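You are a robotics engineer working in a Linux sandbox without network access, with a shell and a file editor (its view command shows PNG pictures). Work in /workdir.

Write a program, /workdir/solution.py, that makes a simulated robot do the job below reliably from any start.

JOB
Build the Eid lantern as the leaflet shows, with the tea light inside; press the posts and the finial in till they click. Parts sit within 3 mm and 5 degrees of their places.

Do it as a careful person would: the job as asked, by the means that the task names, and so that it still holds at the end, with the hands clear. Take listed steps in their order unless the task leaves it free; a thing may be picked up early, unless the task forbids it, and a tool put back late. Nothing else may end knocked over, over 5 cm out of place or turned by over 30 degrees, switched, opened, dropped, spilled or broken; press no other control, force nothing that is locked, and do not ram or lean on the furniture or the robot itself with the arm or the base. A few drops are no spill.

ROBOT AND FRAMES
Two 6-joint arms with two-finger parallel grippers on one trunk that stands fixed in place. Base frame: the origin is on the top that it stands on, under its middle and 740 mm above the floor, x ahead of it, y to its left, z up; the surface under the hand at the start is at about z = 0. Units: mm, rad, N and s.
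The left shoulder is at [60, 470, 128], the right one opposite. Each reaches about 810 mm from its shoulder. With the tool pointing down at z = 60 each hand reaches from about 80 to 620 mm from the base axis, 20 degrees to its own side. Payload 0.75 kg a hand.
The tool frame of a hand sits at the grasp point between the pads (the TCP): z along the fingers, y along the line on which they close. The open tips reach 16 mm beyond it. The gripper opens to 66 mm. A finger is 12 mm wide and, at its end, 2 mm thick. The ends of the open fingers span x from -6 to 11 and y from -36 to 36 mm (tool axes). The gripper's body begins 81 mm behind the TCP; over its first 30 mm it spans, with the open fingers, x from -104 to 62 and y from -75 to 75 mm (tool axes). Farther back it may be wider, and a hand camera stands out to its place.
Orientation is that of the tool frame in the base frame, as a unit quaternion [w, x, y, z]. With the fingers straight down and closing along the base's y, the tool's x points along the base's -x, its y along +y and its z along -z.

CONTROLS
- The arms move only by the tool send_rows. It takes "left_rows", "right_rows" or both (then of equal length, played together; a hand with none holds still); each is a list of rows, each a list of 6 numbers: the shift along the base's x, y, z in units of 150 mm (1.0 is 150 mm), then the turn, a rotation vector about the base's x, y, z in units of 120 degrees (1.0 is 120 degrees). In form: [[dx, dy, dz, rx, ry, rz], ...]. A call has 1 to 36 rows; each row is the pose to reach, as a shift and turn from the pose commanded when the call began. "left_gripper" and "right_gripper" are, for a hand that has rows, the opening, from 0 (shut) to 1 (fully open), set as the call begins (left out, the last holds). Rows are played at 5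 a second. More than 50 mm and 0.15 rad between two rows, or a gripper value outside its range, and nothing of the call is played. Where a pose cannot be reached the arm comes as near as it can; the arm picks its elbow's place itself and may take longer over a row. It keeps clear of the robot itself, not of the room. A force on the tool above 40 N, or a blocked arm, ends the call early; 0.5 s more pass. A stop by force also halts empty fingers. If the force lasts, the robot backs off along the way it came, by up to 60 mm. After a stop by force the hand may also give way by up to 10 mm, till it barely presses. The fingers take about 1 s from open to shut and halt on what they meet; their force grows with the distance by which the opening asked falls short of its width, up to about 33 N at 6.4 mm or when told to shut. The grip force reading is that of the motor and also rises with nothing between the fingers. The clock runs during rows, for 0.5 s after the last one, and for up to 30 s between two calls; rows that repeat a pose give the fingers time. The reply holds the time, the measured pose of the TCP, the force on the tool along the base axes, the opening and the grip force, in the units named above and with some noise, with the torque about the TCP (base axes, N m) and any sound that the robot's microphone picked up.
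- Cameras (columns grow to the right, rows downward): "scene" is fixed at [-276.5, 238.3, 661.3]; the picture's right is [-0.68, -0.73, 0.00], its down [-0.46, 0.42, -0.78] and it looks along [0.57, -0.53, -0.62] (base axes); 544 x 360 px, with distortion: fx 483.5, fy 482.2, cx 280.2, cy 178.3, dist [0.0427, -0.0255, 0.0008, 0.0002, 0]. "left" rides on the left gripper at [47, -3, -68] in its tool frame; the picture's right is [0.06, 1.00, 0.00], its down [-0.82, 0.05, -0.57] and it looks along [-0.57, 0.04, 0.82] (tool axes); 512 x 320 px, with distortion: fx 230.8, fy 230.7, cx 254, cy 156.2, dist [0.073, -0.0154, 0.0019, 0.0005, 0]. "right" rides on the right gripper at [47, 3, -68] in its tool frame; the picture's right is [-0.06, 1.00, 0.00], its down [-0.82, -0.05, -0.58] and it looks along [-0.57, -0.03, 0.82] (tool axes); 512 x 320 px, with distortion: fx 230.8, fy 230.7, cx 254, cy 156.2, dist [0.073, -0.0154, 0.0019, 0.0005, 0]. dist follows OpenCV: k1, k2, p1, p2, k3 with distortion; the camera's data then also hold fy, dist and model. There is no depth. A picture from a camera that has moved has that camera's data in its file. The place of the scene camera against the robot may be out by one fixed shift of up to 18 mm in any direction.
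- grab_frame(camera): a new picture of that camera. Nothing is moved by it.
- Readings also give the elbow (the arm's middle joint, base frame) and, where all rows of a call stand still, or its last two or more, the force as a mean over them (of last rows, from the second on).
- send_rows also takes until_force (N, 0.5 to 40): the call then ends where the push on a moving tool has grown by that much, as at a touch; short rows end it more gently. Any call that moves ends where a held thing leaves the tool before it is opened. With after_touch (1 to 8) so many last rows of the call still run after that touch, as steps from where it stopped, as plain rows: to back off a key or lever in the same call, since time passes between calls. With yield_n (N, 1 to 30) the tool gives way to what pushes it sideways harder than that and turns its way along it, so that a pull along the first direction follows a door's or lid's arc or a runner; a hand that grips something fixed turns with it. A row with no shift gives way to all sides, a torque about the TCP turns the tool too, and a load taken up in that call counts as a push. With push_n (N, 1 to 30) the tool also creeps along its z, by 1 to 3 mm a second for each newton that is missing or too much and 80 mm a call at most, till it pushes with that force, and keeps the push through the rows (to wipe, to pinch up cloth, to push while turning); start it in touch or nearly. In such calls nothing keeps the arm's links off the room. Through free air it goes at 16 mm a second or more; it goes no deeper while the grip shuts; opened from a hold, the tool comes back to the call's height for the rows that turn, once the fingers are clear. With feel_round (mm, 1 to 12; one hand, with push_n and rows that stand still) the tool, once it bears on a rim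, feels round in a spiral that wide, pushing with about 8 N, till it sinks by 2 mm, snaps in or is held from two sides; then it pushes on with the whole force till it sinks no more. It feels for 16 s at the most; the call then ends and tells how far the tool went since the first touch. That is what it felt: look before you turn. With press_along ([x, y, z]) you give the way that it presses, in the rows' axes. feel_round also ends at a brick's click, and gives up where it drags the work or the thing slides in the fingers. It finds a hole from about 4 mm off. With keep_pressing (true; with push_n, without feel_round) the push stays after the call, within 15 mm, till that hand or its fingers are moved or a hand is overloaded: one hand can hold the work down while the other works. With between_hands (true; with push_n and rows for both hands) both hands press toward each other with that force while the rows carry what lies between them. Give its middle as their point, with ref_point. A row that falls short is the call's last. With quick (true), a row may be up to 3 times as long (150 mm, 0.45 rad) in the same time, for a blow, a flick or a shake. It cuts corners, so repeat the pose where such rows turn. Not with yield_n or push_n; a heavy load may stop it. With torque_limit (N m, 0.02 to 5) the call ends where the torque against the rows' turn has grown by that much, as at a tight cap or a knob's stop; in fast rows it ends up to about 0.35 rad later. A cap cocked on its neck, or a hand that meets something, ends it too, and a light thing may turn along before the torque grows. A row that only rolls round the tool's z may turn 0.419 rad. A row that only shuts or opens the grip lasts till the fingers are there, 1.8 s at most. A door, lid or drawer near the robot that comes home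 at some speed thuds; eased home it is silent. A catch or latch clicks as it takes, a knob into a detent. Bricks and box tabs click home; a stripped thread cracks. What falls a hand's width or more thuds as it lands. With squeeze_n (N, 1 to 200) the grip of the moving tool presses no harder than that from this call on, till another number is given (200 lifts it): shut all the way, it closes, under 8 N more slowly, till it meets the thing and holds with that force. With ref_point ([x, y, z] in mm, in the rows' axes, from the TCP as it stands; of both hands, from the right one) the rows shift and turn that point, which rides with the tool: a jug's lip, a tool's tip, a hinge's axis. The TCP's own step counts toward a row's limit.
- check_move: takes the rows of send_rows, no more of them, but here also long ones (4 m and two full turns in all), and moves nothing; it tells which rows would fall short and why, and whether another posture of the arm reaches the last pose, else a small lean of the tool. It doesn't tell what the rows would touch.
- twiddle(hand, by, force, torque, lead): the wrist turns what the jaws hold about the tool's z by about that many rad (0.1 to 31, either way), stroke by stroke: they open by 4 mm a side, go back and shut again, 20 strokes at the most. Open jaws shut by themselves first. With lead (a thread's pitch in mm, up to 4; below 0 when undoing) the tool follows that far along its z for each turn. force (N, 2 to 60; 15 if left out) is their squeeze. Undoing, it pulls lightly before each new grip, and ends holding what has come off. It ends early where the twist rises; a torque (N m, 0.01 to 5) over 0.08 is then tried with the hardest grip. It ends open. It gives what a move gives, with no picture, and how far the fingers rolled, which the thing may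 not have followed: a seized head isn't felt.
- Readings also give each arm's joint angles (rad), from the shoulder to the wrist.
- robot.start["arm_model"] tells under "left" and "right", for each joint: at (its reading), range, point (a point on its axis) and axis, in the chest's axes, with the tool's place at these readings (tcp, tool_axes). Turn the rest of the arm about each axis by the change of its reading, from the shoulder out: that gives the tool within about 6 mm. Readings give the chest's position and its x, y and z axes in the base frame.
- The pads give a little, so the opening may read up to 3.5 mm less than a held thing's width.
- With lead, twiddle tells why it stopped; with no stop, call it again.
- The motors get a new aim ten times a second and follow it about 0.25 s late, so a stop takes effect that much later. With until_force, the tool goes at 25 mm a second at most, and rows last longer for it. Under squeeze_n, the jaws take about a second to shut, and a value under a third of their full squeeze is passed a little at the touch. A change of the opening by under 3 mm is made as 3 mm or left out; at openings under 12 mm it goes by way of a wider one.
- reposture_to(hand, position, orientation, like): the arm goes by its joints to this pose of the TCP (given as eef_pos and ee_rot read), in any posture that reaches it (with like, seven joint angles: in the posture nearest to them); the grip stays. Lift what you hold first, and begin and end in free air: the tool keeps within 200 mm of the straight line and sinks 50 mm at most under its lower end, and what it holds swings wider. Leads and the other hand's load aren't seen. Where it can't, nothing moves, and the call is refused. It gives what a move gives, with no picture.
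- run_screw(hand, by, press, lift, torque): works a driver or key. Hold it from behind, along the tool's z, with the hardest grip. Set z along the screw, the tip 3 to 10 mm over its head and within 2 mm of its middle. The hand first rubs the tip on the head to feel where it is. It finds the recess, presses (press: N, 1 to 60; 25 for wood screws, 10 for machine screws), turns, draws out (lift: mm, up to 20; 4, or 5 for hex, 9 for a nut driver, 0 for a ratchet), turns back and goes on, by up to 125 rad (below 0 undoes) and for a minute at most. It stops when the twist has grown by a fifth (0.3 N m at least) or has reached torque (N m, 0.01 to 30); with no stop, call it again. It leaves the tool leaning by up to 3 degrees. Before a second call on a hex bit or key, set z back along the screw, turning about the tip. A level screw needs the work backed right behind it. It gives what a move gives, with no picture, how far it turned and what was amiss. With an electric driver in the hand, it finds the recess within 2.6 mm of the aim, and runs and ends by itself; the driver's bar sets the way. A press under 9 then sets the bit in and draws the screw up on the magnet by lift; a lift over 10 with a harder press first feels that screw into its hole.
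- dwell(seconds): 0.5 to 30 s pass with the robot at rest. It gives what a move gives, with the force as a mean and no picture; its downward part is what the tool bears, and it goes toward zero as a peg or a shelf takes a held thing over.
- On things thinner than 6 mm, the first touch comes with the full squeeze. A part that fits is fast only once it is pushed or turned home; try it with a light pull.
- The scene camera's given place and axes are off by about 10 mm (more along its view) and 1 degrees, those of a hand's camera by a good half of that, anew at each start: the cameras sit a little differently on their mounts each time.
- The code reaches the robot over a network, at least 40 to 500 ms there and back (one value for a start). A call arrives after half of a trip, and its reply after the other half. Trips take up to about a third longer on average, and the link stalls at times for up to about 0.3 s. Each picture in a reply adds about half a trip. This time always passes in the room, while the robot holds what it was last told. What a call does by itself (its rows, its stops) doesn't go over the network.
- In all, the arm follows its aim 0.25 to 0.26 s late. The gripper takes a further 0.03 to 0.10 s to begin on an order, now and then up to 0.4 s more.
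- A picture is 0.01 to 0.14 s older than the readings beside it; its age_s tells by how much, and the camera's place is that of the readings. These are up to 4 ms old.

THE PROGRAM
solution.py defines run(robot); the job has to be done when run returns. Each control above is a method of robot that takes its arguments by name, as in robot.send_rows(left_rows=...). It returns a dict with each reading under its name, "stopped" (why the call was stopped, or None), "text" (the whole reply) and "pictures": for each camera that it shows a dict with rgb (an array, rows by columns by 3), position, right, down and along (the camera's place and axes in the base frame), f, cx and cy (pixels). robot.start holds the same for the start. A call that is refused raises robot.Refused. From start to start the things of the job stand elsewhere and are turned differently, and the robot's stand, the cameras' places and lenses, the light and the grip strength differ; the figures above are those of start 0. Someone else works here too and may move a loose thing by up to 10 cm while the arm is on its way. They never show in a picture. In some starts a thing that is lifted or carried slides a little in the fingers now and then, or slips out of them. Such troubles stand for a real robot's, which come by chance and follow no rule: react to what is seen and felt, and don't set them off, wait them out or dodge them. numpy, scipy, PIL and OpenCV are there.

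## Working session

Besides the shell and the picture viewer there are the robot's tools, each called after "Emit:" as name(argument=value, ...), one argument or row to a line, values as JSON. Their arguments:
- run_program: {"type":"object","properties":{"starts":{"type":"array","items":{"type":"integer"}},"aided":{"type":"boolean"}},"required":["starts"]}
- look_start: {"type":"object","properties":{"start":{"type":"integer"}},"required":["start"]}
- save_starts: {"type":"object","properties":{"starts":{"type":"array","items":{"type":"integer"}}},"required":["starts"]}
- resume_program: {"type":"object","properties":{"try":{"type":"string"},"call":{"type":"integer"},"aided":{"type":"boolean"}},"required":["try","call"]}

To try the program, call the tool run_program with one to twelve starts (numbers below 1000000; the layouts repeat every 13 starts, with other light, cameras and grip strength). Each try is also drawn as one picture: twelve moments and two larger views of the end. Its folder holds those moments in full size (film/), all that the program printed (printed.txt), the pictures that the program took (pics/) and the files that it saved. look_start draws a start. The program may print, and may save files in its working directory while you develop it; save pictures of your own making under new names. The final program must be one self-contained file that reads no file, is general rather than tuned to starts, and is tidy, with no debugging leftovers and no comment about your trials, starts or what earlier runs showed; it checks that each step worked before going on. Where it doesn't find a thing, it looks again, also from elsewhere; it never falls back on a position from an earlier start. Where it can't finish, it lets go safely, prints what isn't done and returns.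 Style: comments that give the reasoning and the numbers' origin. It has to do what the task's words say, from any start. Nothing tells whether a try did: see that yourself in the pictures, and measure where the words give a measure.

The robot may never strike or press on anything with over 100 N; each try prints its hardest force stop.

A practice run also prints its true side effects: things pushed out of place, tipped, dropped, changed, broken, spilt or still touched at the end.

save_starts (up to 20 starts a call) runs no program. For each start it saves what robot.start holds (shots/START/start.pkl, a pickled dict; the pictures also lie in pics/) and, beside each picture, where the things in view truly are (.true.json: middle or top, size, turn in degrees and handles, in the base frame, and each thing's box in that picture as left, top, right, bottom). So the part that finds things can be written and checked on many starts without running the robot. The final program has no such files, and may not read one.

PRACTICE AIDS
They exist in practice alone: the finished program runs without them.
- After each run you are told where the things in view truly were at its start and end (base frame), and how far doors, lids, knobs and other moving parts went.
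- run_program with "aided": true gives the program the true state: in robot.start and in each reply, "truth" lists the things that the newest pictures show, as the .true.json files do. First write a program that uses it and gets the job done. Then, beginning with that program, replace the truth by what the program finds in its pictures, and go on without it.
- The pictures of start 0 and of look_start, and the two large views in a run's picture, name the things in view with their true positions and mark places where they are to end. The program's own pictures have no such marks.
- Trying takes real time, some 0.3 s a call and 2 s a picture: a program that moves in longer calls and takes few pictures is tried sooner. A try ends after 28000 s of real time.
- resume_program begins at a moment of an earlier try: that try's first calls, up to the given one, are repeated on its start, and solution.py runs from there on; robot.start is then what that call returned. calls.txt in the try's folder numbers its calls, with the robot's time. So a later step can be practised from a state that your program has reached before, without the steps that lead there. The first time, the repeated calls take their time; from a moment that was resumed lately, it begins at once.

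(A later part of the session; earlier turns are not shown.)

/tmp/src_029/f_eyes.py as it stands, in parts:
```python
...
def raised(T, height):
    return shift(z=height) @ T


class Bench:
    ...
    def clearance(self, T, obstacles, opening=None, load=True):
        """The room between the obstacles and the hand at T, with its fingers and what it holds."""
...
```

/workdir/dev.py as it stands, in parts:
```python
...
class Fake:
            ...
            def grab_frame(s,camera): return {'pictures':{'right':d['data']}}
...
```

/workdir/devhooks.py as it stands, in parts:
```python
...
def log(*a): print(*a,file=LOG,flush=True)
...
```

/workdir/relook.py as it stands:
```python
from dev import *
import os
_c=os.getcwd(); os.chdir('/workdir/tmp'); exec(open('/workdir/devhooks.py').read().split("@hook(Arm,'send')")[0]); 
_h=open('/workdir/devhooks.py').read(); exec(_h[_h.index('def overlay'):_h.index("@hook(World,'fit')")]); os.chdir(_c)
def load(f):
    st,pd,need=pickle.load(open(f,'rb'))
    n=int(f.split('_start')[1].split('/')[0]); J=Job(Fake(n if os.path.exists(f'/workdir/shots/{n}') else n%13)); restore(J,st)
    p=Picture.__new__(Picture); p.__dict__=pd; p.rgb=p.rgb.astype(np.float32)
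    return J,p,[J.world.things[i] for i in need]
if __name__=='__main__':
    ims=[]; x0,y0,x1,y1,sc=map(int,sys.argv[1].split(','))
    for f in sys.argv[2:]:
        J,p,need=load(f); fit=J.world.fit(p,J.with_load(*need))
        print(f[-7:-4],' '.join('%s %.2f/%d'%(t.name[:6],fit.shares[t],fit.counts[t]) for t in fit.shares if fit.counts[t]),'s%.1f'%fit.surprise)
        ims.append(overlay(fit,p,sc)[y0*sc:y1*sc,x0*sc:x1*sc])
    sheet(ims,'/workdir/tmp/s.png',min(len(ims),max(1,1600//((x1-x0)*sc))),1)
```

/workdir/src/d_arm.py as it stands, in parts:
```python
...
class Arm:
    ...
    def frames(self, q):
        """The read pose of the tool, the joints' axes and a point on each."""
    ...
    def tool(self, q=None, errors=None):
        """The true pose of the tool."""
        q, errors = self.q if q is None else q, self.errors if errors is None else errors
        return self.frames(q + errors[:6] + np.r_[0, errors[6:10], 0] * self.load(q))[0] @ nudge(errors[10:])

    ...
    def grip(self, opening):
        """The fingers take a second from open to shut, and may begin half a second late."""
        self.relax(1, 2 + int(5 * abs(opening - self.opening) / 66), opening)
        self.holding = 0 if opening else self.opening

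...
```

Emit:
run_program(
  starts=[8,11,17,13,14,18,19,20],
  aided=true,
)

```text
start 8: the program ran to its end; ended at 627 s after 363 calls; force stops 0; side effects: none; picture: runs/030_start8/film.png
truly, at the start (base frame, mm): lantern base middle [281.0, -224.0, 11.0], turned -102.0 degrees; green lantern panel middle [381.0, -54.0, 57.0], turned -106.0 degrees; purple lantern panel middle [348.0, -45.0, 57.0], turned -106.0 degrees; purple lantern panel middle [283.0, -26.0, 57.0], turned -106.0 degrees; green lantern panel middle [316.0, -35.0, 57.0], turned -106.0 degrees; battery tea light middle [397.0, -202.0, 18.0], turned -54.0 degrees; lantern roof middle [386.0, -456.0, 37.0], turned 0.0 degrees; lantern post middle [190.0, 31.0, 65.0], turned -106.0 degrees; lantern post middle [174.0, -23.0, 65.0], turned -106.0 degrees; lantern post middle [242.0, 16.0, 65.0], turned -106.0 degrees; lantern post middle [226.0, -38.0, 65.0], turned -106.0 degrees; crescent finial middle [459.0, -275.0, 9.0], turned 101.0 degrees; lantern parts rack middle [273.0, -23.0, 11.0], turned -106.0 degrees; green t-shirt middle [304.0, 208.0, 23.0], its own corners (two of the hem, then the upper outer ends) [[215.0, 188.0, 2.0], [285.0, 129.0, 15.0], [359.0, 120.0, 11.0], [269.0, 309.0, 1.0]], the middle of its top edge [411.0, 175.0, 14.0], 24% lying open; lantern parts board middle [295.0, -395.0, 10.0], turned -96.0 degrees; lantern leaflet middle [605.0, -221.0, 133.0], turned -90.0 degrees
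truly, at the end (base frame, mm): lantern base middle [274.0, -230.0, 11.0], turned -100.0 degrees; green lantern panel middle [233.0, -222.0, 67.0], turned -100.0 degrees; purple lantern panel middle [282.0, -188.0, 67.0], turned 170.0 degrees; purple lantern panel middle [267.0, -271.0, 67.0], turned 170.0 degrees; green lantern panel middle [316.0, -238.0, 67.0], turned -101.0 degrees; battery tea light middle [275.0, -230.0, 36.0], turned -32.0 degrees; lantern roof middle [274.0, -230.0, 142.0], turned 80.0 degrees; lantern post middle [225.0, -264.0, 62.0], turned -101.0 degrees; lantern post middle [323.0, -196.0, 62.0], turned -101.0 degrees; lantern post middle [241.0, -181.0, 62.0], turned -101.0 degrees; crescent finial middle [274.0, -230.0, 186.0], turned 80.0 degrees; lantern parts board middle [295.0, -395.0, 10.0], turned -96.0 degrees; lantern parts rack middle [271.0, -25.0, 11.0], turned -106.0 degrees; green t-shirt middle [304.0, 208.0, 23.0], its own corners (two of the hem, then the upper outer ends) [[215.0, 188.0, 2.0], [285.0, 129.0, 15.0], [359.0, 120.0, 11.0], [269.0, 309.0, 1.0]], the middle of its top edge [411.0, 175.0, 14.0], 24% lying open; lantern leaflet middle [605.0, -221.0, 133.0], turned -90.0 degrees

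start 11: the program ran to its end; ended at 577 s after 370 calls; force stops 0; side effects: none; picture: runs/030_start11/film.png
truly, at the start (base frame, mm): lantern base middle [402.0, -250.0, 11.0], turned -7.0 degrees; green lantern panel middle [415.0, -57.0, 57.0], turned -91.0 degrees; purple lantern panel middle [382.0, -57.0, 57.0], turned -91.0 degrees; purple lantern panel middle [314.0, -56.0, 57.0], turned -91.0 degrees; green lantern panel middle [348.0, -57.0, 57.0], turned -91.0 degrees; battery tea light middle [409.0, -365.0, 26.0], turned -110.0 degrees; lantern roof middle [167.0, -213.0, 31.0], turned -14.0 degrees; lantern post middle [208.0, -27.0, 65.0], turned -91.0 degrees; lantern post middle [207.0, -83.0, 65.0], turned -91.0 degrees; lantern post middle [263.0, -27.0, 65.0], turned -91.0 degrees; lantern post middle [262.0, -83.0, 65.0], turned -91.0 degrees; crescent finial middle [373.0, -458.0, 17.0], turned 154.0 degrees; lantern parts board middle [308.0, -423.0, 10.0], turned -94.0 degrees; lantern leaflet middle [604.0, -239.0, 133.0], turned -90.0 degrees; green t-shirt middle [304.0, 208.0, 23.0], its own corners (two of the hem, then the upper outer ends) [[215.0, 188.0, 2.0], [285.0, 129.0, 15.0], [359.0, 120.0, 11.0], [269.0, 309.0, 1.0]], the middle of its top edge [411.0, 175.0, 14.0], 24% lying open; lantern parts rack middle [303.0, -56.0, 11.0], turned -91.0 degrees
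truly, at the end (base frame, mm): lantern base middle [394.0, -256.0, 11.0], turned -7.0 degrees; green lantern panel middle [400.0, -215.0, 67.0], turned 173.0 degrees; purple lantern panel middle [352.0, -250.0, 67.0], turned -97.0 degrees; lantern roof middle [395.0, -256.0, 142.0], turned -96.0 degrees; lantern post middle [348.0, -292.0, 62.0], turned 173.0 degrees; lantern post middle [441.0, -219.0, 62.0], turned 173.0 degrees; lantern post middle [358.0, -209.0, 62.0], turned -98.0 degrees; crescent finial middle [395.0, -256.0, 186.0], turned 172.0 degrees; lantern leaflet middle [604.0, -239.0, 133.0], turned -90.0 degrees; lantern parts board middle [312.0, -425.0, 10.0], turned -95.0 degrees; green t-shirt middle [304.0, 208.0, 23.0], its own corners (two of the hem, then the upper outer ends) [[215.0, 188.0, 2.0], [285.0, 129.0, 15.0], [359.0, 120.0, 11.0], [269.0, 309.0, 1.0]], the middle of its top edge [411.0, 175.0, 14.0], 24% lying open; lantern parts rack middle [303.0, -56.0, 11.0], turned -91.0 degrees

start 17: the program ran to its end; ended at 757 s after 412 calls; force stops 0; side effects: none; picture: runs/030_start17/film.png
truly, at the start (base frame, mm): lantern base middle [281.0, -191.0, 11.0], turned 177.0 degrees; green lantern panel middle [462.0, -46.0, 57.0], turned -96.0 degrees; purple lantern panel middle [428.0, -43.0, 57.0], turned -96.0 degrees; purple lantern panel middle [360.0, -36.0, 57.0], turned -96.0 degrees; green lantern panel middle [394.0, -40.0, 57.0], turned -96.0 degrees; battery tea light middle [349.0, -537.0, 18.0], turned -109.0 degrees; lantern roof middle [376.0, -325.0, 39.0], turned -88.0 degrees; lantern post middle [258.0, 2.0, 65.0], turned -96.0 degrees; lantern post middle [252.0, -54.0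, 65.0], turned -96.0 degrees; lantern post middle [312.0, -4.0, 65.0], turned -96.0 degrees; lantern post middle [307.0, -59.0, 65.0], turned -96.0 degrees; crescent finial middle [203.0, -482.0, 9.0], turned 40.0 degrees; lantern parts board middle [325.0, -405.0, 10.0], turned -90.0 degrees; green t-shirt middle [304.0, 208.0, 23.0], its own corners (two of the hem, then the upper outer ends) [[215.0, 188.0, 2.0], [285.0, 129.0, 15.0], [359.0, 120.0, 11.0], [269.0, 309.0, 1.0]], the middle of its top edge [411.0, 175.0, 14.0], 24% lying open; lantern leaflet middle [612.0, -211.0, 133.0], turned -92.0 degrees; lantern parts rack middle [349.0, -35.0, 11.0], turned -96.0 degrees
truly, at the end (base frame, mm): lantern base middle [274.0, -204.0, 11.0], turned -179.0 degrees; green lantern panel middle [231.0, -204.0, 67.0], turned -89.0 degrees; purple lantern panel middle [274.0, -162.0, 67.0], turned -179.0 degrees; lantern roof middle [273.0, -205.0, 142.0], turned -89.0 degrees; lantern post middle [232.0, -247.0, 62.0], turned -89.0 degrees; lantern post middle [315.0, -162.0, 62.0], turned -89.0 degrees; lantern post middle [231.0, -163.0, 62.0], turned -90.0 degrees; crescent finial middle [273.0, -205.0, 186.0], turned -89.0 degrees; lantern parts rack middle [348.0, -36.0, 11.0], turned -95.0 degrees; lantern parts board middle [326.0, -404.0, 10.0], turned -90.0 degrees; green t-shirt middle [304.0, 208.0, 23.0], its own corners (two of the hem, then the upper outer ends) [[215.0, 188.0, 2.0], [285.0, 129.0, 15.0], [359.0, 120.0, 11.0], [269.0, 309.0, 1.0]], the middle of its top edge [411.0, 175.0, 14.0], 24% lying open; lantern leaflet middle [612.0, -211.0, 133.0], turned -92.0 degrees

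start 13: the program ran to its end; ended at 559 s after 366 calls; force stops 0; side effects: none; picture: runs/030_start13/film.png
truly, at the start (base frame, mm): lantern base middle [360.0, -145.0, 11.0], turned -20.0 degrees; green lantern panel middle [330.0, 8.0, 57.0], turned -94.0 degrees; purple lantern panel middle [296.0, 11.0, 57.0], turned -94.0 degrees; purple lantern panel middle [228.0, 16.0, 57.0], turned -94.0 degrees; green lantern panel middle [262.0, 14.0, 57.0], turned -94.0 degrees; battery tea light middle [132.0, -168.0, 18.0], turned -154.0 degrees; lantern roof middle [305.0, -445.0, 37.0], turned -145.0 degrees; lantern post middle [125.0, 53.0, 65.0], turned -94.0 degrees; lantern post middle [121.0, -3.0, 65.0], turned -94.0 degrees; lantern post middle [180.0, 48.0, 65.0], turned -94.0 degrees; lantern post middle [176.0, -8.0, 65.0], turned -94.0 degrees; crescent finial middle [378.0, -265.0, 9.0], turned 87.0 degrees; lantern parts board middle [282.0, -347.0, 10.0], turned -95.0 degrees; green t-shirt middle [254.0, 258.0, 23.0], its own corners (two of the hem, then the upper outer ends) [[165.0, 238.0, 2.0], [235.0, 179.0, 15.0], [309.0, 170.0, 11.0], [219.0, 359.0, 1.0]], the middle of its top edge [361.0, 225.0, 14.0], 24% lying open; lantern leaflet middle [569.0, -170.0, 133.0], turned -90.0 degrees
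truly, at the end (base frame, mm): lantern base middle [356.0, -153.0, 11.0], turned -23.0 degrees; green lantern panel middle [317.0, -136.0, 67.0], turned -113.0 degrees; purple lantern panel middle [372.0, -114.0, 67.0], turned 158.0 degrees; lantern roof middle [356.0, -152.0, 142.0], turned -113.0 degrees; lantern post middle [301.0, -175.0, 62.0], turned -114.0 degrees; lantern post middle [411.0, -131.0, 62.0], turned -113.0 degrees; lantern post middle [333.0, -98.0, 62.0], turned -113.0 degrees; crescent finial middle [356.0, -152.0, 186.0], turned 66.0 degrees; lantern leaflet middle [569.0, -170.0, 133.0], turned -90.0 degrees; green t-shirt middle [254.0, 258.0, 23.0], its own corners (two of the hem, then the upper outer ends) [[165.0, 238.0, 2.0], [235.0, 179.0, 15.0], [309.0, 170.0, 11.0], [219.0, 359.0, 1.0]], the middle of its top edge [361.0, 225.0, 14.0], 24% lying open; lantern parts rack middle [217.0, 17.0, 11.0], turned -95.0 degrees; lantern parts board middle [283.0, -346.0, 10.0], turned -94.0 degrees

start 14: the program ran to its end; ended at 546 s after 350 calls; force stops 0; side effects: none; picture: runs/030_start14/film.png
truly, at the start (base frame, mm): lantern base middle [344.0, -171.0, 11.0], turned -43.0 degrees; green lantern panel middle [431.0, 12.0, 57.0], turned -87.0 degrees; purple lantern panel middle [397.0, 10.0, 57.0], turned -87.0 degrees; purple lantern panel middle [329.0, 5.0, 57.0], turned -87.0 degrees; green lantern panel middle [363.0, 7.0, 57.0], turned -87.0 degrees; battery tea light middle [475.0, -136.0, 18.0], turned -58.0 degrees; lantern roof middle [409.0, -403.0, 37.0], turned -2.0 degrees; lantern post middle [222.0, 27.0, 65.0], turned -87.0 degrees; lantern post middle [225.0, -29.0, 65.0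], turned -87.0 degrees; lantern post middle [277.0, 30.0, 65.0], turned -87.0 degrees; lantern post middle [280.0, -26.0, 65.0], turned -87.0 degrees; crescent finial middle [302.0, -471.0, 17.0], turned 158.0 degrees; lantern parts rack middle [318.0, 5.0, 11.0], turned -87.0 degrees; green t-shirt middle [304.0, 208.0, 23.0], its own corners (two of the hem, then the upper outer ends) [[215.0, 188.0, 2.0], [285.0, 129.0, 15.0], [359.0, 120.0, 11.0], [269.0, 309.0, 1.0]], the middle of its top edge [411.0, 175.0, 14.0], 24% lying open; lantern parts board middle [288.0, -455.0, 10.0], turned -88.0 degrees; lantern leaflet middle [618.0, -236.0, 133.0], turned -90.0 degrees
truly, at the end (base frame, mm): lantern base middle [337.0, -178.0, 11.0], turned -46.0 degrees; green lantern panel middle [307.0, -148.0, 67.0], turned -136.0 degrees; purple lantern panel middle [367.0, -149.0, 67.0], turned 134.0 degrees; purple lantern panel middle [307.0, -207.0, 67.0], turned 135.0 degrees; green lantern panel middle [366.0, -208.0, 67.0], turned -136.0 degrees; battery tea light middle [336.0, -179.0, 36.0], turned -124.0 degrees; lantern roof middle [336.0, -179.0, 142.0], turned 44.0 degrees; lantern post middle [277.0, -178.0, 62.0], turned -136.0 degrees; lantern post middle [396.0, -179.0, 62.0], turned -135.0 degrees; lantern post middle [337.0, -119.0, 62.0], turned -136.0 degrees; crescent finial middle [336.0, -179.0, 186.0], turned -137.0 degrees; lantern parts rack middle [319.0, 4.0, 11.0], turned -86.0 degrees; lantern leaflet middle [618.0, -236.0, 133.0], turned -90.0 degrees; green t-shirt middle [304.0, 208.0, 23.0], its own corners (two of the hem, then the upper outer ends) [[215.0, 188.0, 2.0], [285.0, 129.0, 15.0], [359.0, 120.0, 11.0], [269.0, 309.0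, 1.0]], the middle of its top edge [411.0, 175.0, 14.0], 24% lying open; lantern parts board middle [289.0, -455.0, 10.0], turned -88.0 degrees

start 18: the program ran to its end; ended at 664 s after 388 calls; force stops 0; side effects: none; picture: runs/030_start18/film.png
truly, at the start (base frame, mm): lantern base middle [274.0, -146.0, 11.0], turned 178.0 degrees; green lantern panel middle [318.0, 32.0, 57.0], turned -89.0 degrees; purple lantern panel middle [284.0, 31.0, 57.0], turned -89.0 degrees; purple lantern panel middle [216.0, 31.0, 57.0], turned -89.0 degrees; green lantern panel middle [250.0, 31.0, 57.0], turned -89.0 degrees; battery tea light middle [409.0, -83.0, 18.0], turned -82.0 degrees; lantern roof middle [350.0, -438.0, 37.0], turned -121.0 degrees; lantern post middle [110.0, 57.0, 65.0], turned -89.0 degrees; lantern post middle [111.0, 1.0, 65.0], turned -89.0 degrees; lantern post middle [165.0, 58.0, 65.0], turned -89.0 degrees; lantern post middle [166.0, 2.0, 65.0], turned -89.0 degrees; crescent finial middle [94.0, -329.0, 9.0], turned 139.0 degrees; lantern parts board middle [272.0, -367.0, 10.0], turned -68.0 degrees; green t-shirt middle [254.0, 258.0, 23.0], its own corners (two of the hem, then the upper outer ends) [[165.0, 238.0, 2.0], [235.0, 179.0, 15.0], [309.0, 170.0, 11.0], [219.0, 359.0, 1.0]], the middle of its top edge [361.0, 225.0, 14.0], 24% lying open; lantern leaflet middle [560.0, -200.0, 133.0], turned -92.0 degrees
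truly, at the end (base frame, mm): lantern base middle [278.0, -155.0, 11.0], turned 176.0 degrees; green lantern panel middle [237.0, -151.0, 67.0], turned -95.0 degrees; purple lantern panel middle [282.0, -112.0, 67.0], turned 175.0 degrees; lantern roof middle [279.0, -154.0, 142.0], turned -4.0 degrees; lantern post middle [233.0, -193.0, 62.0], turned -95.0 degrees; lantern post middle [323.0, -116.0, 62.0], turned -94.0 degrees; lantern post middle [240.0, -109.0, 62.0], turned -94.0 degrees; crescent finial middle [279.0, -154.0, 186.0], turned 84.0 degrees; green t-shirt middle [254.0, 258.0, 23.0], its own corners (two of the hem, then the upper outer ends) [[165.0, 238.0, 2.0], [235.0, 179.0, 15.0], [309.0, 170.0, 11.0], [219.0, 359.0, 1.0]], the middle of its top edge [361.0, 225.0, 14.0], 24% lying open; lantern parts rack middle [205.0, 31.0, 11.0], turned -90.0 degrees; lantern parts board middle [272.0, -367.0, 10.0], turned -68.0 degrees; lantern leaflet middle [560.0, -200.0, 133.0], turned -92.0 degrees

start 19: the program ran to its end; ended at 514 s after 359 calls; force stops 0; side effects: none; picture: runs/030_start19/film.png
truly, at the start (base frame, mm): lantern base middle [338.0, -187.0, 11.0], turned -96.0 degrees; green lantern panel middle [402.0, 19.0, 57.0], turned -95.0 degrees; purple lantern panel middle [368.0, 22.0, 57.0], turned -95.0 degrees; purple lantern panel middle [300.0, 28.0, 57.0], turned -95.0 degrees; green lantern panel middle [334.0, 25.0, 57.0], turned -95.0 degrees; battery tea light middle [145.0, -158.0, 18.0], turned 165.0 degrees; lantern roof middle [319.0, -487.0, 37.0], turned -119.0 degrees; lantern post middle [198.0, 65.0, 65.0], turned -95.0 degrees; lantern post middle [193.0, 10.0, 65.0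], turned -95.0 degrees; lantern post middle [252.0, 60.0, 65.0], turned -95.0 degrees; lantern post middle [247.0, 5.0, 65.0], turned -95.0 degrees; crescent finial middle [353.0, -373.0, 17.0], turned -174.0 degrees; lantern parts board middle [280.0, -383.0, 10.0], turned -113.0 degrees; lantern leaflet middle [587.0, -236.0, 133.0], turned -90.0 degrees; green t-shirt middle [304.0, 258.0, 23.0], its own corners (two of the hem, then the upper outer ends) [[215.0, 238.0, 2.0], [285.0, 179.0, 15.0], [359.0, 170.0, 11.0], [269.0, 359.0, 1.0]], the middle of its top edge [411.0, 225.0, 14.0], 24% lying open
truly, at the end (base frame, mm): lantern base middle [334.0, -190.0, 11.0], turned -95.0 degrees; green lantern panel middle [292.0, -186.0, 67.0], turned -95.0 degrees; purple lantern panel middle [338.0, -147.0, 67.0], turned 175.0 degrees; lantern roof middle [334.0, -190.0, 142.0], turned -5.0 degrees; lantern post middle [288.0, -227.0, 62.0], turned -96.0 degrees; lantern post middle [380.0, -152.0, 62.0], turned -96.0 degrees; lantern post middle [296.0, -144.0, 62.0], turned -97.0 degrees; crescent finial middle [334.0, -191.0, 186.0], turned 83.0 degrees; green t-shirt middle [304.0, 258.0, 23.0], its own corners (two of the hem, then the upper outer ends) [[215.0, 238.0, 2.0], [285.0, 179.0, 15.0], [359.0, 170.0, 11.0], [269.0, 359.0, 1.0]], the middle of its top edge [411.0, 225.0, 14.0], 24% lying open; lantern leaflet middle [587.0, -236.0, 133.0], turned -90.0 degrees; lantern parts board middle [284.0, -381.0, 10.0], turned -113.0 degrees; lantern parts rack middle [290.0, 29.0, 11.0], turned -95.0 degrees

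start 20: the program ran to its end; ended at 515 s after 341 calls; force stops 0; side effects: none; picture: runs/030_start20/film.png
truly, at the start (base frame, mm): lantern base middle [372.0, -252.0, 11.0], turned 140.0 degrees; green lantern panel middle [381.0, -18.0, 57.0], turned -94.0 degrees; purple lantern panel middle [347.0, -16.0, 57.0], turned -94.0 degrees; purple lantern panel middle [279.0, -11.0, 57.0], turned -94.0 degrees; green lantern panel middle [313.0, -13.0, 57.0], turned -94.0 degrees; battery tea light middle [127.0, -339.0, 18.0], turned 2.0 degrees; lantern roof middle [384.0, -474.0, 39.0], turned 73.0 degrees; lantern post middle [175.0, 24.0, 65.0], turned -94.0 degrees; lantern post middle [172.0, -32.0, 65.0], turned -94.0 degrees; lantern post middle [230.0, 20.0, 65.0], turned -94.0 degrees; lantern post middle [226.0, -36.0, 65.0], turned -94.0 degrees; crescent finial middle [233.0, -281.0, 9.0], turned -175.0 degrees; lantern parts rack middle [268.0, -10.0, 11.0], turned -94.0 degrees; lantern parts board middle [313.0, -444.0, 10.0], turned -92.0 degrees; green t-shirt middle [304.0, 208.0, 23.0], its own corners (two of the hem, then the upper outer ends) [[215.0, 188.0, 2.0], [285.0, 129.0, 15.0], [359.0, 120.0, 11.0], [269.0, 309.0, 1.0]], the middle of its top edge [411.0, 175.0, 14.0], 24% lying open; lantern leaflet middle [584.0, -268.0, 133.0], turned -91.0 degrees
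truly, at the end (base frame, mm): lantern base middle [366.0, -254.0, 11.0], turned 142.0 degrees; green lantern panel middle [334.0, -228.0, 67.0], turned -128.0 degrees; purple lantern panel middle [393.0, -221.0, 67.0], turned 142.0 degrees; purple lantern panel middle [340.0, -287.0, 67.0], turned 142.0 degrees; green lantern panel middle [400.0, -280.0, 67.0], turned -128.0 degrees; lantern roof middle [367.0, -253.0, 142.0], turned 142.0 degrees; lantern post middle [373.0, -313.0, 62.0], turned -128.0 degrees; lantern post middle [307.0, -261.0, 62.0], turned -129.0 degrees; crescent finial middle [367.0, -254.0, 186.0], turned 51.0 degrees; lantern leaflet middle [584.0, -268.0, 133.0], turned -91.0 degrees; lantern parts board middle [313.0, -444.0, 10.0], turned -92.0 degrees; green t-shirt middle [304.0, 208.0, 23.0], its own corners (two of the hem, then the upper outer ends) [[215.0, 188.0, 2.0], [285.0, 129.0, 15.0], [359.0, 120.0, 11.0], [269.0, 309.0, 1.0]], the middle of its top edge [411.0, 175.0, 14.0], 24% lying open; lantern parts rack middle [268.0, -11.0, 11.0], turned -94.0 degrees
```

```bash
cd /workdir; cat > ev.sh <<'E'
#!/bin/bash
# events and attempts per step of a run
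for d in runs/$1_start*; do
 echo -n "${d#runs/}: "; awk '/== checkpoint/{if($3!="survey"&&$3>="02")printf "%d",n; n=0} /look/&&prev~/inch|push/{n++} !/!!/{prev=$0}' $d/log.txt; echo " $(cat $d/printed.txt | head -3 | cut -c1-200)"
 grep -h "!!\|MISSING\|pop\|thud" $d/log.txt | sed -e 's/  */ /g' -e 's/look .*MISSING/MISSING/' -e 's/grip.*//' | cut -c1-${2:-120} | sed 's/^/      /'
done
E
chmod +x ev.sh; ./ev.sh 030
```

```text
030_start11: 11111111111 
       37 !! SLIDE finial [-2.38 -0.64 -0.42 -0.31 -1.47 -2.49]
      158 !! SLIDE tea light [-0.22 0.02 0.13 -0.07 -3.4 -0.36]
      352 !! SLIDE finial [-1.72 -0.14 -0.03 0.07 -0.44 1.22]
030_start13: 11111111111 
       21 !! SLIDE finial [ 0.74 -0.09 0.51 3.72 -1.18 -3.92]
      139 !! SLIDE tea light [-0.21 0.06 0.01 -0.06 -2.8 -0.45]
      332 496.6 !! LOST finial held [-121.77 -33.53 36.98] [ 91.12 8.63 -16.41] o0.0 stopped in row 6 (right hand): the held t
      332 !! SEARCH finial
030_start14: 11111111111 
      143 !! SLIDE tea light [-0.23 0.02 0.1 0.09 -3.07 -0.22]
030_start17: 11111111111 
       15 !! SEARCH finial
       26 66.8 !! LOST finial held [-278.66 -42.4 43.76] [92.05 2.2 2.13] o0.0 stopped in row 10 (right hand): the held thing 
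       26 !! SEARCH finial
       38 !! SLIDE finial [-0.07 -0.13 -0.12 -2.86 -2.37 2.23]
      347 617.2 !! LOST finial held [-268.76 -34.12 123.6 ] [ 92.91 -14.94 -28. ] o0.0 stopped in row 6 (right hand): the held
      347 !! SEARCH finial
      359 !! SLIDE finial [ 4.97 -0.26 -1.45 3.13 6.99 -0.14]
      376 679.5 !! LOST finial held [-133.86 -63.92 146.57] [ 19.08 9.24 -33.29] o0.0 stopped in row 21 (right hand): the held
      376 !! SEARCH finial
030_start18: 11111111113 
      133 MISSING ['tea light', 'tea light'] -> tool [ 406.8 -271.8 82.9]
      133 MISSING ['tea light', 'tea light'] -> tool [ 406.8 -271.8 82.9]
      133 !! SEARCH tea light
      333 568.5 !! LOST finial held [-198.57 175.93 27.94] [ 87.83 -30.21 -28.42] o0.0 stopped in row 6 (right hand): the held
      333 !! SEARCH finial
      340 MISSING ['finial', 'finial'] -> tool [ 82.5 -327.1 40.9]
030_start19: 11111111111 
030_start20: 11111111111 
      157 !! SLIDE purple panel [ 5.63 -0.43 3.68 0.22 3.78 0.1 ]
      229 !! SLIDE green panel [ 0.37 0.13 -3.17 0.07 -0.31 -0.09]
030_start8: 11111111111 
      168 !! SLIDE tea light [-2.05 -0.14 1.53 0.29 -0.88 0.51]
      253 !! SLIDE green panel [ 4.63 0.02 2.74 -0.02 3.5 0.02]
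```

```bash
cd /workdir; f(){ awk -v a=$2 -v b=$3 '$1+0>=a&&$1+0<=b' runs/$1/log.txt | sed 's/  */ /g' | cut -c1-250; echo; }; f 030_start13 327 332; f 030_start17 13 26; f 030_start17 341 347;  f 030_start17 352 376; f 030_start18 327 333
```

```text
327 look finial 0.79/67 s1.5 -> tool [ 344.7 -284.5 84.6]
328 491.9 straight tool [ 342.8 -281.9 42.3] F [0.6 0.5 0.5] o27.0 
329 look finial 0.82/122 s4.1 -> tool [ 342. -282.2 42.6]
330 493.3 straight tool [ 341.6 -280.4 27.2] F [-1. -3.2 9. ] o27.3 
331 495.0 relax tool [ 340.9 -280.5 26.8] F [-1.6 -0.4 0.3] o16.2 
332 496.6 !! LOST finial held [-121.77 -33.53 36.98] [ 91.12 8.63 -16.41] o0.0 stopped in row 6 (right hand): the held thing left the tool; the commanded pose is now the measured one 
332 !! SEARCH finial

 13 40.3 travel tool [ 203.7 -489.4 74.2] F [ 2. -0.7 0.7] o27.0 
 14 look finial 0.77/109 s1.7 -> tool [ 205. -490.1 74.6]
 15 42.8 straight tool [ 203. -489.6 41.3] F [ 0.5 -0.8 1.7] o27.0 out of reach right hand out of reach, approached as far as the arm can: row 4 (row 4: the arm would meet the robot's body; short by 4.0 mm and 0.0 rad)
 15 !! SEARCH finial
 16 45.9 rise tool [ 204.5 -491.1 203. ] F [-0.1 -0.3 -0.2] o27.0 
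 17 48.9 travel tool [ 298.9 -542.2 270.8] F [-2.1 0.6 -1.1] o66.0 
 19 54.4 travel tool [ 203.2 -492.7 80.6] F [ 1.4 -0.6 0.1] o27.0 
 20 look finial 0.86/98 s3.3 -> tool [ 201.9 -492.5 80. ]
 21 57.2 straight tool [ 202.7 -491.6 32.8] F [ 0.3 -0.4 1.4] o27.0 
 22 look finial 0.73/144 s3.0 -> tool [ 202.1 -492.1 33.1]
 23 59.3 straight tool [ 201.4 -491.5 17.5] F [-2.8 -4.7 19.7] o26.8 
 24 61.2 relax tool [ 202. -489.5 19.4] F [1. 1.5 2.3] o16.5 
 25 63.5 straight held [-284.82 69.05 43.44] [ 84.12 -44.71 -22.83] F [-0.5 0. -1.8] o16.2 
 26 66.8 !! LOST finial held [-278.66 -42.4 43.76] [92.05 2.2 2.13] o0.0 stopped in row 10 (right hand): the held thing left the tool; the commanded pose is now the measured one 
 26 !! SEARCH finial

341 look finial 0.84/37 s2.7 -> tool [ 310.1 -479.6 86.6]
342 607.7 straight tool [ 316.9 -482.4 41.6] F [ 0.1 -0.4 1.3] o27.0 
343 look finial 0.89/139 s6.7 -> tool [ 313.9 -481.1 42.2]
344 609.7 straight tool [ 316.9 -479.7 27.4] F [0.4 0. 0.1] o27.0 
345 611.6 relax tool [ 314.5 -480.1 29.8] F [-2.2 0.6 -0.1] o16.2 
346 614.0 straight held [-270.37 -33.78 49.07] [ 91.48 -15.94 -27.25] F [ 0.4 -0.2 -2.7] o16.2 
347 617.2 !! LOST finial held [-268.76 -34.12 123.6 ] [ 92.91 -14.94 -28. ] o0.0 stopped in row 6 (right hand): the held thing left the tool; the commanded pose is now the measured one 
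347 !! SEARCH finial

352 look finial 0.77/111 s2.5 -> tool [ 322.6 -497.5 75.8]
353 632.3 straight tool [ 322.3 -495.8 28.7] F [0.6 0.5 1.2] o27.0 
354 look finial 0.86/133 s4.2 -> tool [ 322.1 -496.3 28.4]
355 634.2 straight tool [ 323.1 -495.5 17.6] F [-3.6 -0.4 24.8] o26.7 
356 636.1 relax tool [ 319.6 -493.9 18.4] F [-1.3 0.1 0.7] o15.9 
357 638.6 straight held [-286.23 -33.78 45.05] [ 91.27 -23.09 10.19] F [ 0.2 0.1 -2.1] o15.9 
358 641.8 travel held [-292.77 -32.01 44.74] [91.48 19.6 17.24] F [-3.1 0.1 -0.5] o15.9 
359 !! SLIDE finial [ 4.97 -0.26 -1.45 3.13 6.99 -0.14]
359 look finial 0.71/118 s0.8 grip [ 0.06 -0.02 -0.2 -0.12 -0.23 0.29] -> held [-289.2 -31.18 47.81] [97.29 21.72 12.52]
360 645.2 straight held [-293.15 -30.54 25.15] [91.23 20.21 17.4 ] F [ 2.2 0.1 -0.7] o15.9 
361 646.5 inch held [-293.87 -32.17 24.12] [90.99 19.95 17.8 ] F [ 0.6 0.6 -0.2] o15.9 
362 647.9 inch held [-294.99 -32.83 23.57] [90.83 19.87 18.01] F [ 0.4 -0.3 1.2] o15.9 
363 649.2 inch held [-295.22 -34.1 19.22] [90.76 19.62 18.16] F [-0.2 -0.6 0.9] o15.9 
364 650.6 inch held [-295.27 -34.76 16.06] [90.85 19.69 18.11] F [ 0.3 -0.6 1.1] o15.9 
365 651.8 inch held [-295.85 -34.65 14.58] [90.86 19.69 18.11] F [ 0.4 -0.1 0. ] o15.9 
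366 653.4 relax held [-294.52 -31.46 16.24] [91.35 20.3 17.38] F [-0.9 -0.1 -0.6] o15.9 
367 655.0 relax held [-293.41 -27.98 18. ] [91.83 20.95 16.71] F [-0. 0.2 -0.5] o26.8 
368 657.1 rise tool [ 306.2 -510.1 76.9] F [ 0. -0.2 -2.6] o26.8 
369 663.7 travel tool [ 307.2 -509.9 84.5] F [1.6 1.3 0.6] o26.8 
370 look finial 0.83/48 s1.7 -> tool [ 307. -510.7 84.8]
371 666.5 straight tool [ 307. -508.8 43.1] F [-0.1 0.5 1.8] o26.8 
372 look finial 0.84/136 s6.1 -> tool [ 307.5 -512.6 43.2]
373 668.6 straight tool [ 306.2 -509.1 17.6] F [0.4 0.4 0.8] o26.8 
374 670.6 relax tool [ 304.3 -508.7 18. ] F [ 2.3 -1.5 0.1] o16.4 
375 672.7 straight held [-293. -26.51 29.96] [84.13 34.17 -3.37] F [-1. -0.2 -1.8] o16.4 
376 679.5 !! LOST finial held [-133.86 -63.92 146.57] [ 19.08 9.24 -33.29] o0.0 stopped in row 21 (right hand): the held thing left the tool; the commanded pose is now the measured one : thud
376 !! SEARCH finial

327 560.2 travel tool [ 87.7 -323.2 76.4] F [0.4 2.3 0.8] o26.9 
328 look finial 0.85/65 s2.0 -> tool [ 88.9 -320.9 75.8]
329 562.8 straight tool [ 86.3 -326.7 35.2] F [-0.1 1.2 1.2] o26.9 
330 look finial 0.76/131 s2.9 -> tool [ 85.9 -326.3 35.2]
331 564.6 straight tool [ 87.5 -325.8 17.3] F [ 1.1 1. 12. ] o26.9 
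332 566.4 relax tool [ 87.8 -326. 17.4] F [-0.7 -1.4 6.7] o16.3 
333 568.5 !! LOST finial held [-198.57 175.93 27.94] [ 87.83 -30.21 -28.42] o0.0 stopped in row 6 (right hand): the held thing left the tool; the commanded pose is now the measured one 
333 !! SEARCH finial
```

```bash
cd /workdir; grep -n -A8 "^def finial_poses" /tmp/src_026/g_job.py; cat > solution.py <<'E'
import cv2, numpy as np
def run(robot):
    ims=[]
    def snap(tag):
        r=robot.grab_frame(camera='right'); im=(255*(r['pictures']['right']['rgb'][30:190,176:336,::-1]/255)**0.7).astype(np.uint8)
        im=cv2.resize(im,None,fx=2.5,fy=2.5,interpolation=cv2.INTER_CUBIC); cv2.putText(im,tag,(5,20),0,0.6,(0,255,255),2); ims.append(im)
    snap('0')
    for k,dz in enumerate((0,0,4,4,4,6,10)):
        r=robot.send_rows(right_rows=[[0,0,dz/150,0,0,0]]*3)
        print(k,r['right_eef_pos'],r['right_opening'],r['right_grip_force'],r['right_ft_force'],r['stopped'])
        snap('%d o%.1f'%(k+1,r['right_opening']))
    cv2.imwrite('/workdir/tmp/s.png' if False else 'seq.png',np.vstack([np.hstack(ims[:4]),np.hstack(ims[4:])]))
E
```

```text
(no output)
```

Emit:
resume_program(
  try="030_start13",
  call=331,
  aided=true,
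)

```text
start 13: the program ran to its end; ended at 506 s after 15 calls; force stops 0; side effects: none; picture: runs/031_start13/film.png
truly, at the start (base frame, mm): lantern base middle [360.0, -145.0, 11.0], turned -20.0 degrees; green lantern panel middle [330.0, 8.0, 57.0], turned -94.0 degrees; purple lantern panel middle [296.0, 11.0, 57.0], turned -94.0 degrees; purple lantern panel middle [228.0, 16.0, 57.0], turned -94.0 degrees; green lantern panel middle [262.0, 14.0, 57.0], turned -94.0 degrees; battery tea light middle [132.0, -168.0, 18.0], turned -154.0 degrees; lantern roof middle [305.0, -445.0, 37.0], turned -145.0 degrees; lantern post middle [125.0, 53.0, 65.0], turned -94.0 degrees; lantern post middle [121.0, -3.0, 65.0], turned -94.0 degrees; lantern post middle [180.0, 48.0, 65.0], turned -94.0 degrees; lantern post middle [176.0, -8.0, 65.0], turned -94.0 degrees; crescent finial middle [378.0, -265.0, 9.0], turned 87.0 degrees; lantern parts board middle [282.0, -347.0, 10.0], turned -95.0 degrees; green t-shirt middle [254.0, 258.0, 23.0], its own corners (two of the hem, then the upper outer ends) [[165.0, 238.0, 2.0], [235.0, 179.0, 15.0], [309.0, 170.0, 11.0], [219.0, 359.0, 1.0]], the middle of its top edge [361.0, 225.0, 14.0], 24% lying open; lantern leaflet middle [569.0, -170.0, 133.0], turned -90.0 degrees
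truly, at the end (base frame, mm): lantern base middle [355.0, -154.0, 11.0], turned -23.0 degrees; green lantern panel middle [316.0, -137.0, 67.0], turned -113.0 degrees; purple lantern panel middle [371.0, -115.0, 67.0], turned 157.0 degrees; purple lantern panel middle [338.0, -192.0, 67.0], turned 157.0 degrees; green lantern panel middle [394.0, -170.0, 67.0], turned -113.0 degrees; lantern roof middle [354.0, -154.0, 142.0], turned -113.0 degrees; lantern post middle [377.0, -209.0, 62.0], turned -113.0 degrees; lantern post middle [300.0, -176.0, 62.0], turned -114.0 degrees; lantern post middle [410.0, -132.0, 62.0], turned -113.0 degrees; lantern post middle [332.0, -99.0, 62.0], turned -113.0 degrees; crescent finial middle [336.0, -278.0, 17.0], turned 106.0 degrees; lantern parts board middle [283.0, -346.0, 10.0], turned -94.0 degrees; lantern leaflet middle [569.0, -170.0, 133.0], turned -90.0 degrees; green t-shirt middle [254.0, 258.0, 23.0], its own corners (two of the hem, then the upper outer ends) [[165.0, 238.0, 2.0], [235.0, 179.0, 15.0], [309.0, 170.0, 11.0], [219.0, 359.0, 1.0]], the middle of its top edge [361.0, 225.0, 14.0], 24% lying open; lantern parts rack middle [217.0, 17.0, 11.0], turned -95.0 degrees
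0 [340.8, -290.2, 23.7] 16.2 27.9 [-1.7, -0.1, -0.1] None
1 [341.1, -290.2, 23.8] 16.2 28.0 [-1.5, -0.5, -0.1] None
2 [339.7, -290.4, 24.6] 16.2 27.9 [-0.2, 1.1, -1.3] None
3 [339.5, -290.6, 26.6] 16.2 28.2 [0.5, 0.6, -1.8] None
4 [339.1, -290.4, 31.5] 0.0 20.9 [0.3, 0.6, -0.7] stopped in row 3 (right hand): the held thing left the tool; the commanded pose is now the measured one
5 [336.7, -290.8, 32.9] 0.0 20.9 [0.3, 0.2, -1.7] None
6 [335.3, -291.2, 41.2] 0.0 21.4 [0.1, 0.7, -1.6] None
```

View /workdir/runs/031_start13/seq.png

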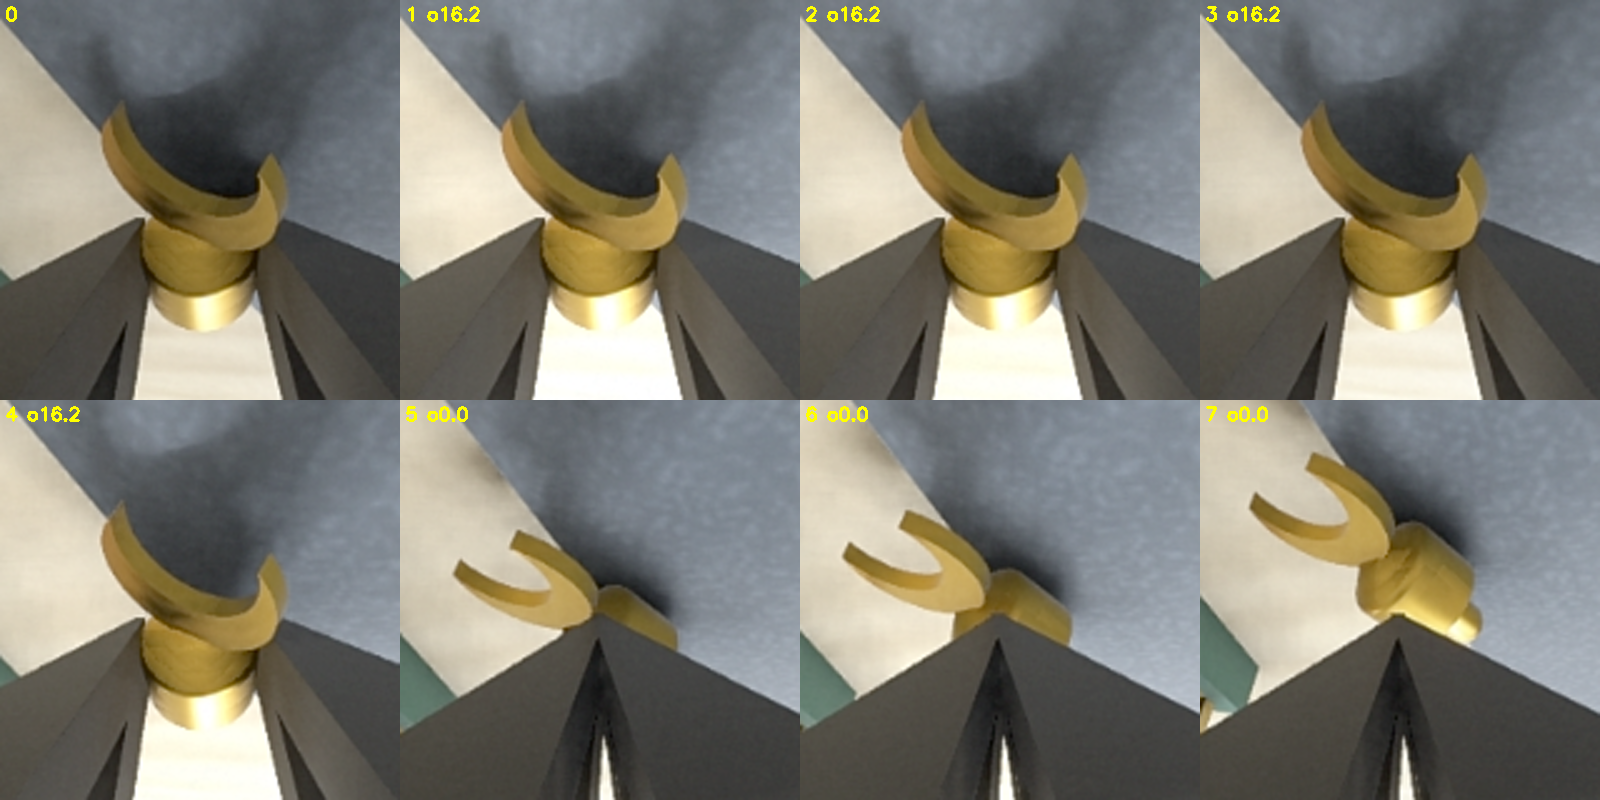

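```bash
cd /workdir; ls /tmp/src_026; grep -n -A9 "def finial_poses" /tmp/src_026/*.py /tmp/src_026/*/*.py 2>/dev/null | cut -c1-200
```

```text
a_head.py
b_vision.py
c_shapes.py
d_arm.py
e_world.py
f_eyes.py
g_job.py
```

```bash
cd /workdir; grep -n -i -B1 -A12 "finial" /tmp/src_026/g_job.py | sed -n 1,90p | cut -c1-170; grep -h "checkpoint 11" runs/030_start{13,17,18}/log.txt
```

```text
35-
36:def finial_grips(T, leans=(32,), ways=(np.pi,), rolls=(0, 14, -14)):
37-    """By the barrel, with the tips 4 mm past its axis. It has to be stood up by a quarter turn, so the
38-    hand leans a third of that toward the peg, and will lean the rest the other way over the roof."""
39-    x, y, z = apply(T, (0, 0, 12))
40-    along = flat(x, y, np.arctan2(T[1, 2], T[0, 2]), z)
41-    return [along @ turn(X * roll * DEG) @ pinch((0, 0, 0), way, lean) @ shift(z=4)
42-            for way in ways for lean in leans for roll in rolls]
43-
44-
45-def squared(T, flats):
46-    """A thing's pose in the tool frame once the pads have shut on it: its axis lies between them,
47-    and with `flats` a pair of its faces lies against them."""
48-    axis = T[:3, 2]
--
224-
225:    def free_finial(self):
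226:        finial = self.finial
227-        lantern = self.to_come([(POST, socket) for socket in SOCKETS] + [(ROOF, self.ROOF_SEAT)])
228:        gone = [finial, self.board, self.tea_light, self.roof] + self.posts + self.panels
229:        if self.best(finial_grips(finial.pose), 27, gone, lantern) is None:
230:            self.move_aside(finial, lambda T: finial_grips(T, range(-30, 31, 15), HALVES, range(-28, 29, 14)),
231:                            finial_grips, 18, 27)
232-
233-    def set_post(self, post, socket):
234-        self.pick(post, post_grips, 16, 36)
235-        clicks = self.arm.clicks
236-        self.enter(self.base, socket, QUARTERS, 36, PEG_LENGTH, 5, 8)
237-        if not self.click(clicks):
238-            raise Trouble("the post does not click")
239-        self.let_go(socket, self.base, 36, self.FAST)
240-
241-    def set_tea_light(self):
242-        light, seat = self.tea_light, shift(z=BASE_TOP)
243-        self.free_tea_light()
--
274-
275:    def set_finial(self, purple):
276:        finial, roof = self.finial, self.roof
277:        self.free_finial()
278:        self.pick(finial, finial_grips, 18, 27)
279:        self.world.doubt(finial, spread([0, 0, 0], [4, 1, 2]))
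280-        clicks = self.arm.clicks
281-        seat = turn(Z * (purple + 90 * DEG)) @ shift(z=COLLAR_TOP)
282:        self.enter(roof, seat, HALVES, 20, FINIAL_PEG, 3, 5)
283-        if not self.click(clicks):
284:            raise Trouble("the finial does not click")
285-        self.let_go(seat, roof, 36, self.FAST)
286-
287-    def purple_side(self):
288:        """The hand will stand the finial up pointing square to the green panels, and its wrist can't
289-        do that along the line from the shoulder. So the purple panels are to face more nearly that way."""
290-        x, y, _ = abs(apply(inv(self.base.pose), self.arm.shoulder))
291-        return 0.0 if y > x else 90 * DEG
== checkpoint 11 call 325 t 482.6
== checkpoint 11 call 339 t 597.9
== checkpoint 11 call 326 t 553.7
```

```bash
cd /workdir; cat > t17.py <<'E'
from relook import *
for f in ['030_start17/look_014','030_start17/look_020','030_start17/look_022','030_start18/look_328','030_start18/look_330']:
    J,p,need=load('runs/'+f+'.pkl'); a=J.arm; T=a.tool()
    print(f,'q',a.q,'tool',T[:3,3],'z',T[:3,2],'x',T[:3,0],'wrist',a.frames(a.q)[2][3],'elbow',a.frames(a.q)[2][2],'clear %.1f'%J.clearance(T,J.body,27), 'down20 %.1f'%J.clearance(raised(T,-33),J.body,27))
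print(a.limits.T)
E
python3 t17.py; grep -h "out of reach" runs/0[23]*/log.txt | sed 's/  */ /g' | cut -c1-260 | head; grep -n " 15 \| 14 " runs/030_start17/calls.txt | head -5 | cut -c1-200
```

```text
030_start17/look_014 q [-0.33 -0.42  2.54  0.18  1.24  0.48] tool [ 203.87 -489.57   74.3 ] z [-0.17  0.2  -0.97] x [-0.62  0.74  0.26] wrist [ 238.87 -530.67  270.28] elbow [  -3.74 -448.29  426.47] clear 10.1 down20 8.2
030_start17/look_020 q [-0.64 -0.28  2.5   0.39  1.38  0.06] tool [ 203.19 -492.87   80.36] z [-0.13  0.52 -0.85] x [-0.63  0.62  0.48] wrist [ 230.86 -597.14  251.68] elbow [  38.96 -454.32  432.83] clear 17.1 down20 15.3
030_start17/look_022 q [-0.61 -0.12  2.56  0.39  1.18 -0.04] tool [ 202.51 -491.83   33.16] z [-0.17  0.51 -0.84] x [-0.66  0.58  0.48] wrist [ 238.15 -595.24  204.03] elbow [  79.51 -483.69  433.01] clear 13.7 down20 -99.0
030_start18/look_328 q [ 1.18 -0.15  2.4   0.12  1.4  -2.79] tool [  87.83 -322.36   76.3 ] z [-0.34 -0.4  -0.85] x [ 0.55  0.65 -0.53] wrist [ 154.15 -239.93  245.73] elbow [  65.43 -456.51  433.41] clear 27.5 down20 16.5
030_start18/look_330 q [ 1.18 -0.05  2.47  0.13  1.23 -2.82] tool [  86.34 -326.09   35.07] z [-0.34 -0.4  -0.85] x [ 0.55  0.65 -0.53] wrist [ 152.23 -244.94  204.93] elbow [  77.1  -428.07  430.38] clear 14.4 down20 -99.0
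[[-2.97 -1.74  0.5  -2.97 -1.75 -2.97]
 [ 2.97  1.14  3.03  2.97  2.12  2.97]]
 18 517.5 travel tool [ 549.5 -457.3 313.1] F [ 2.6 0.4 -0.7] o27.0 right hand out of reach, approached as far as the arm can: row 3 (row 3: joint 6 at its end (1 is at the shoulder); short by 9.0 mm and 0.14 rad)
114 190.6 travel tool [ 47.5 22.8 143.2] F [-0.2 -3.4 -0.7] o61.9 out of reach right hand out of reach, approached as far as the arm can: row 16 (row 16: the arm would meet the robot's body; short by 22.0 mm and 0.07 rad)
<run_path>.Trouble: the arm was stopped on its way (out of reach)
 17 44.9 straight tool [ 203.2 -491. 35.9] F [ 0.1 -0.5 0. ] o27.0 out of reach right hand out of reach, approached as far as the arm can: row 1 (row 1: the arm would meet the robot's body; short by 10.0 mm and 0.0 rad)
 15 42.8 straight tool [ 203. -489.6 41.3] F [ 0.5 -0.8 1.7] o27.0 out of reach right hand out of reach, approached as far as the arm can: row 4 (row 4: the arm would meet the robot's body; short by 4.0 mm and 0.0 rad)
```

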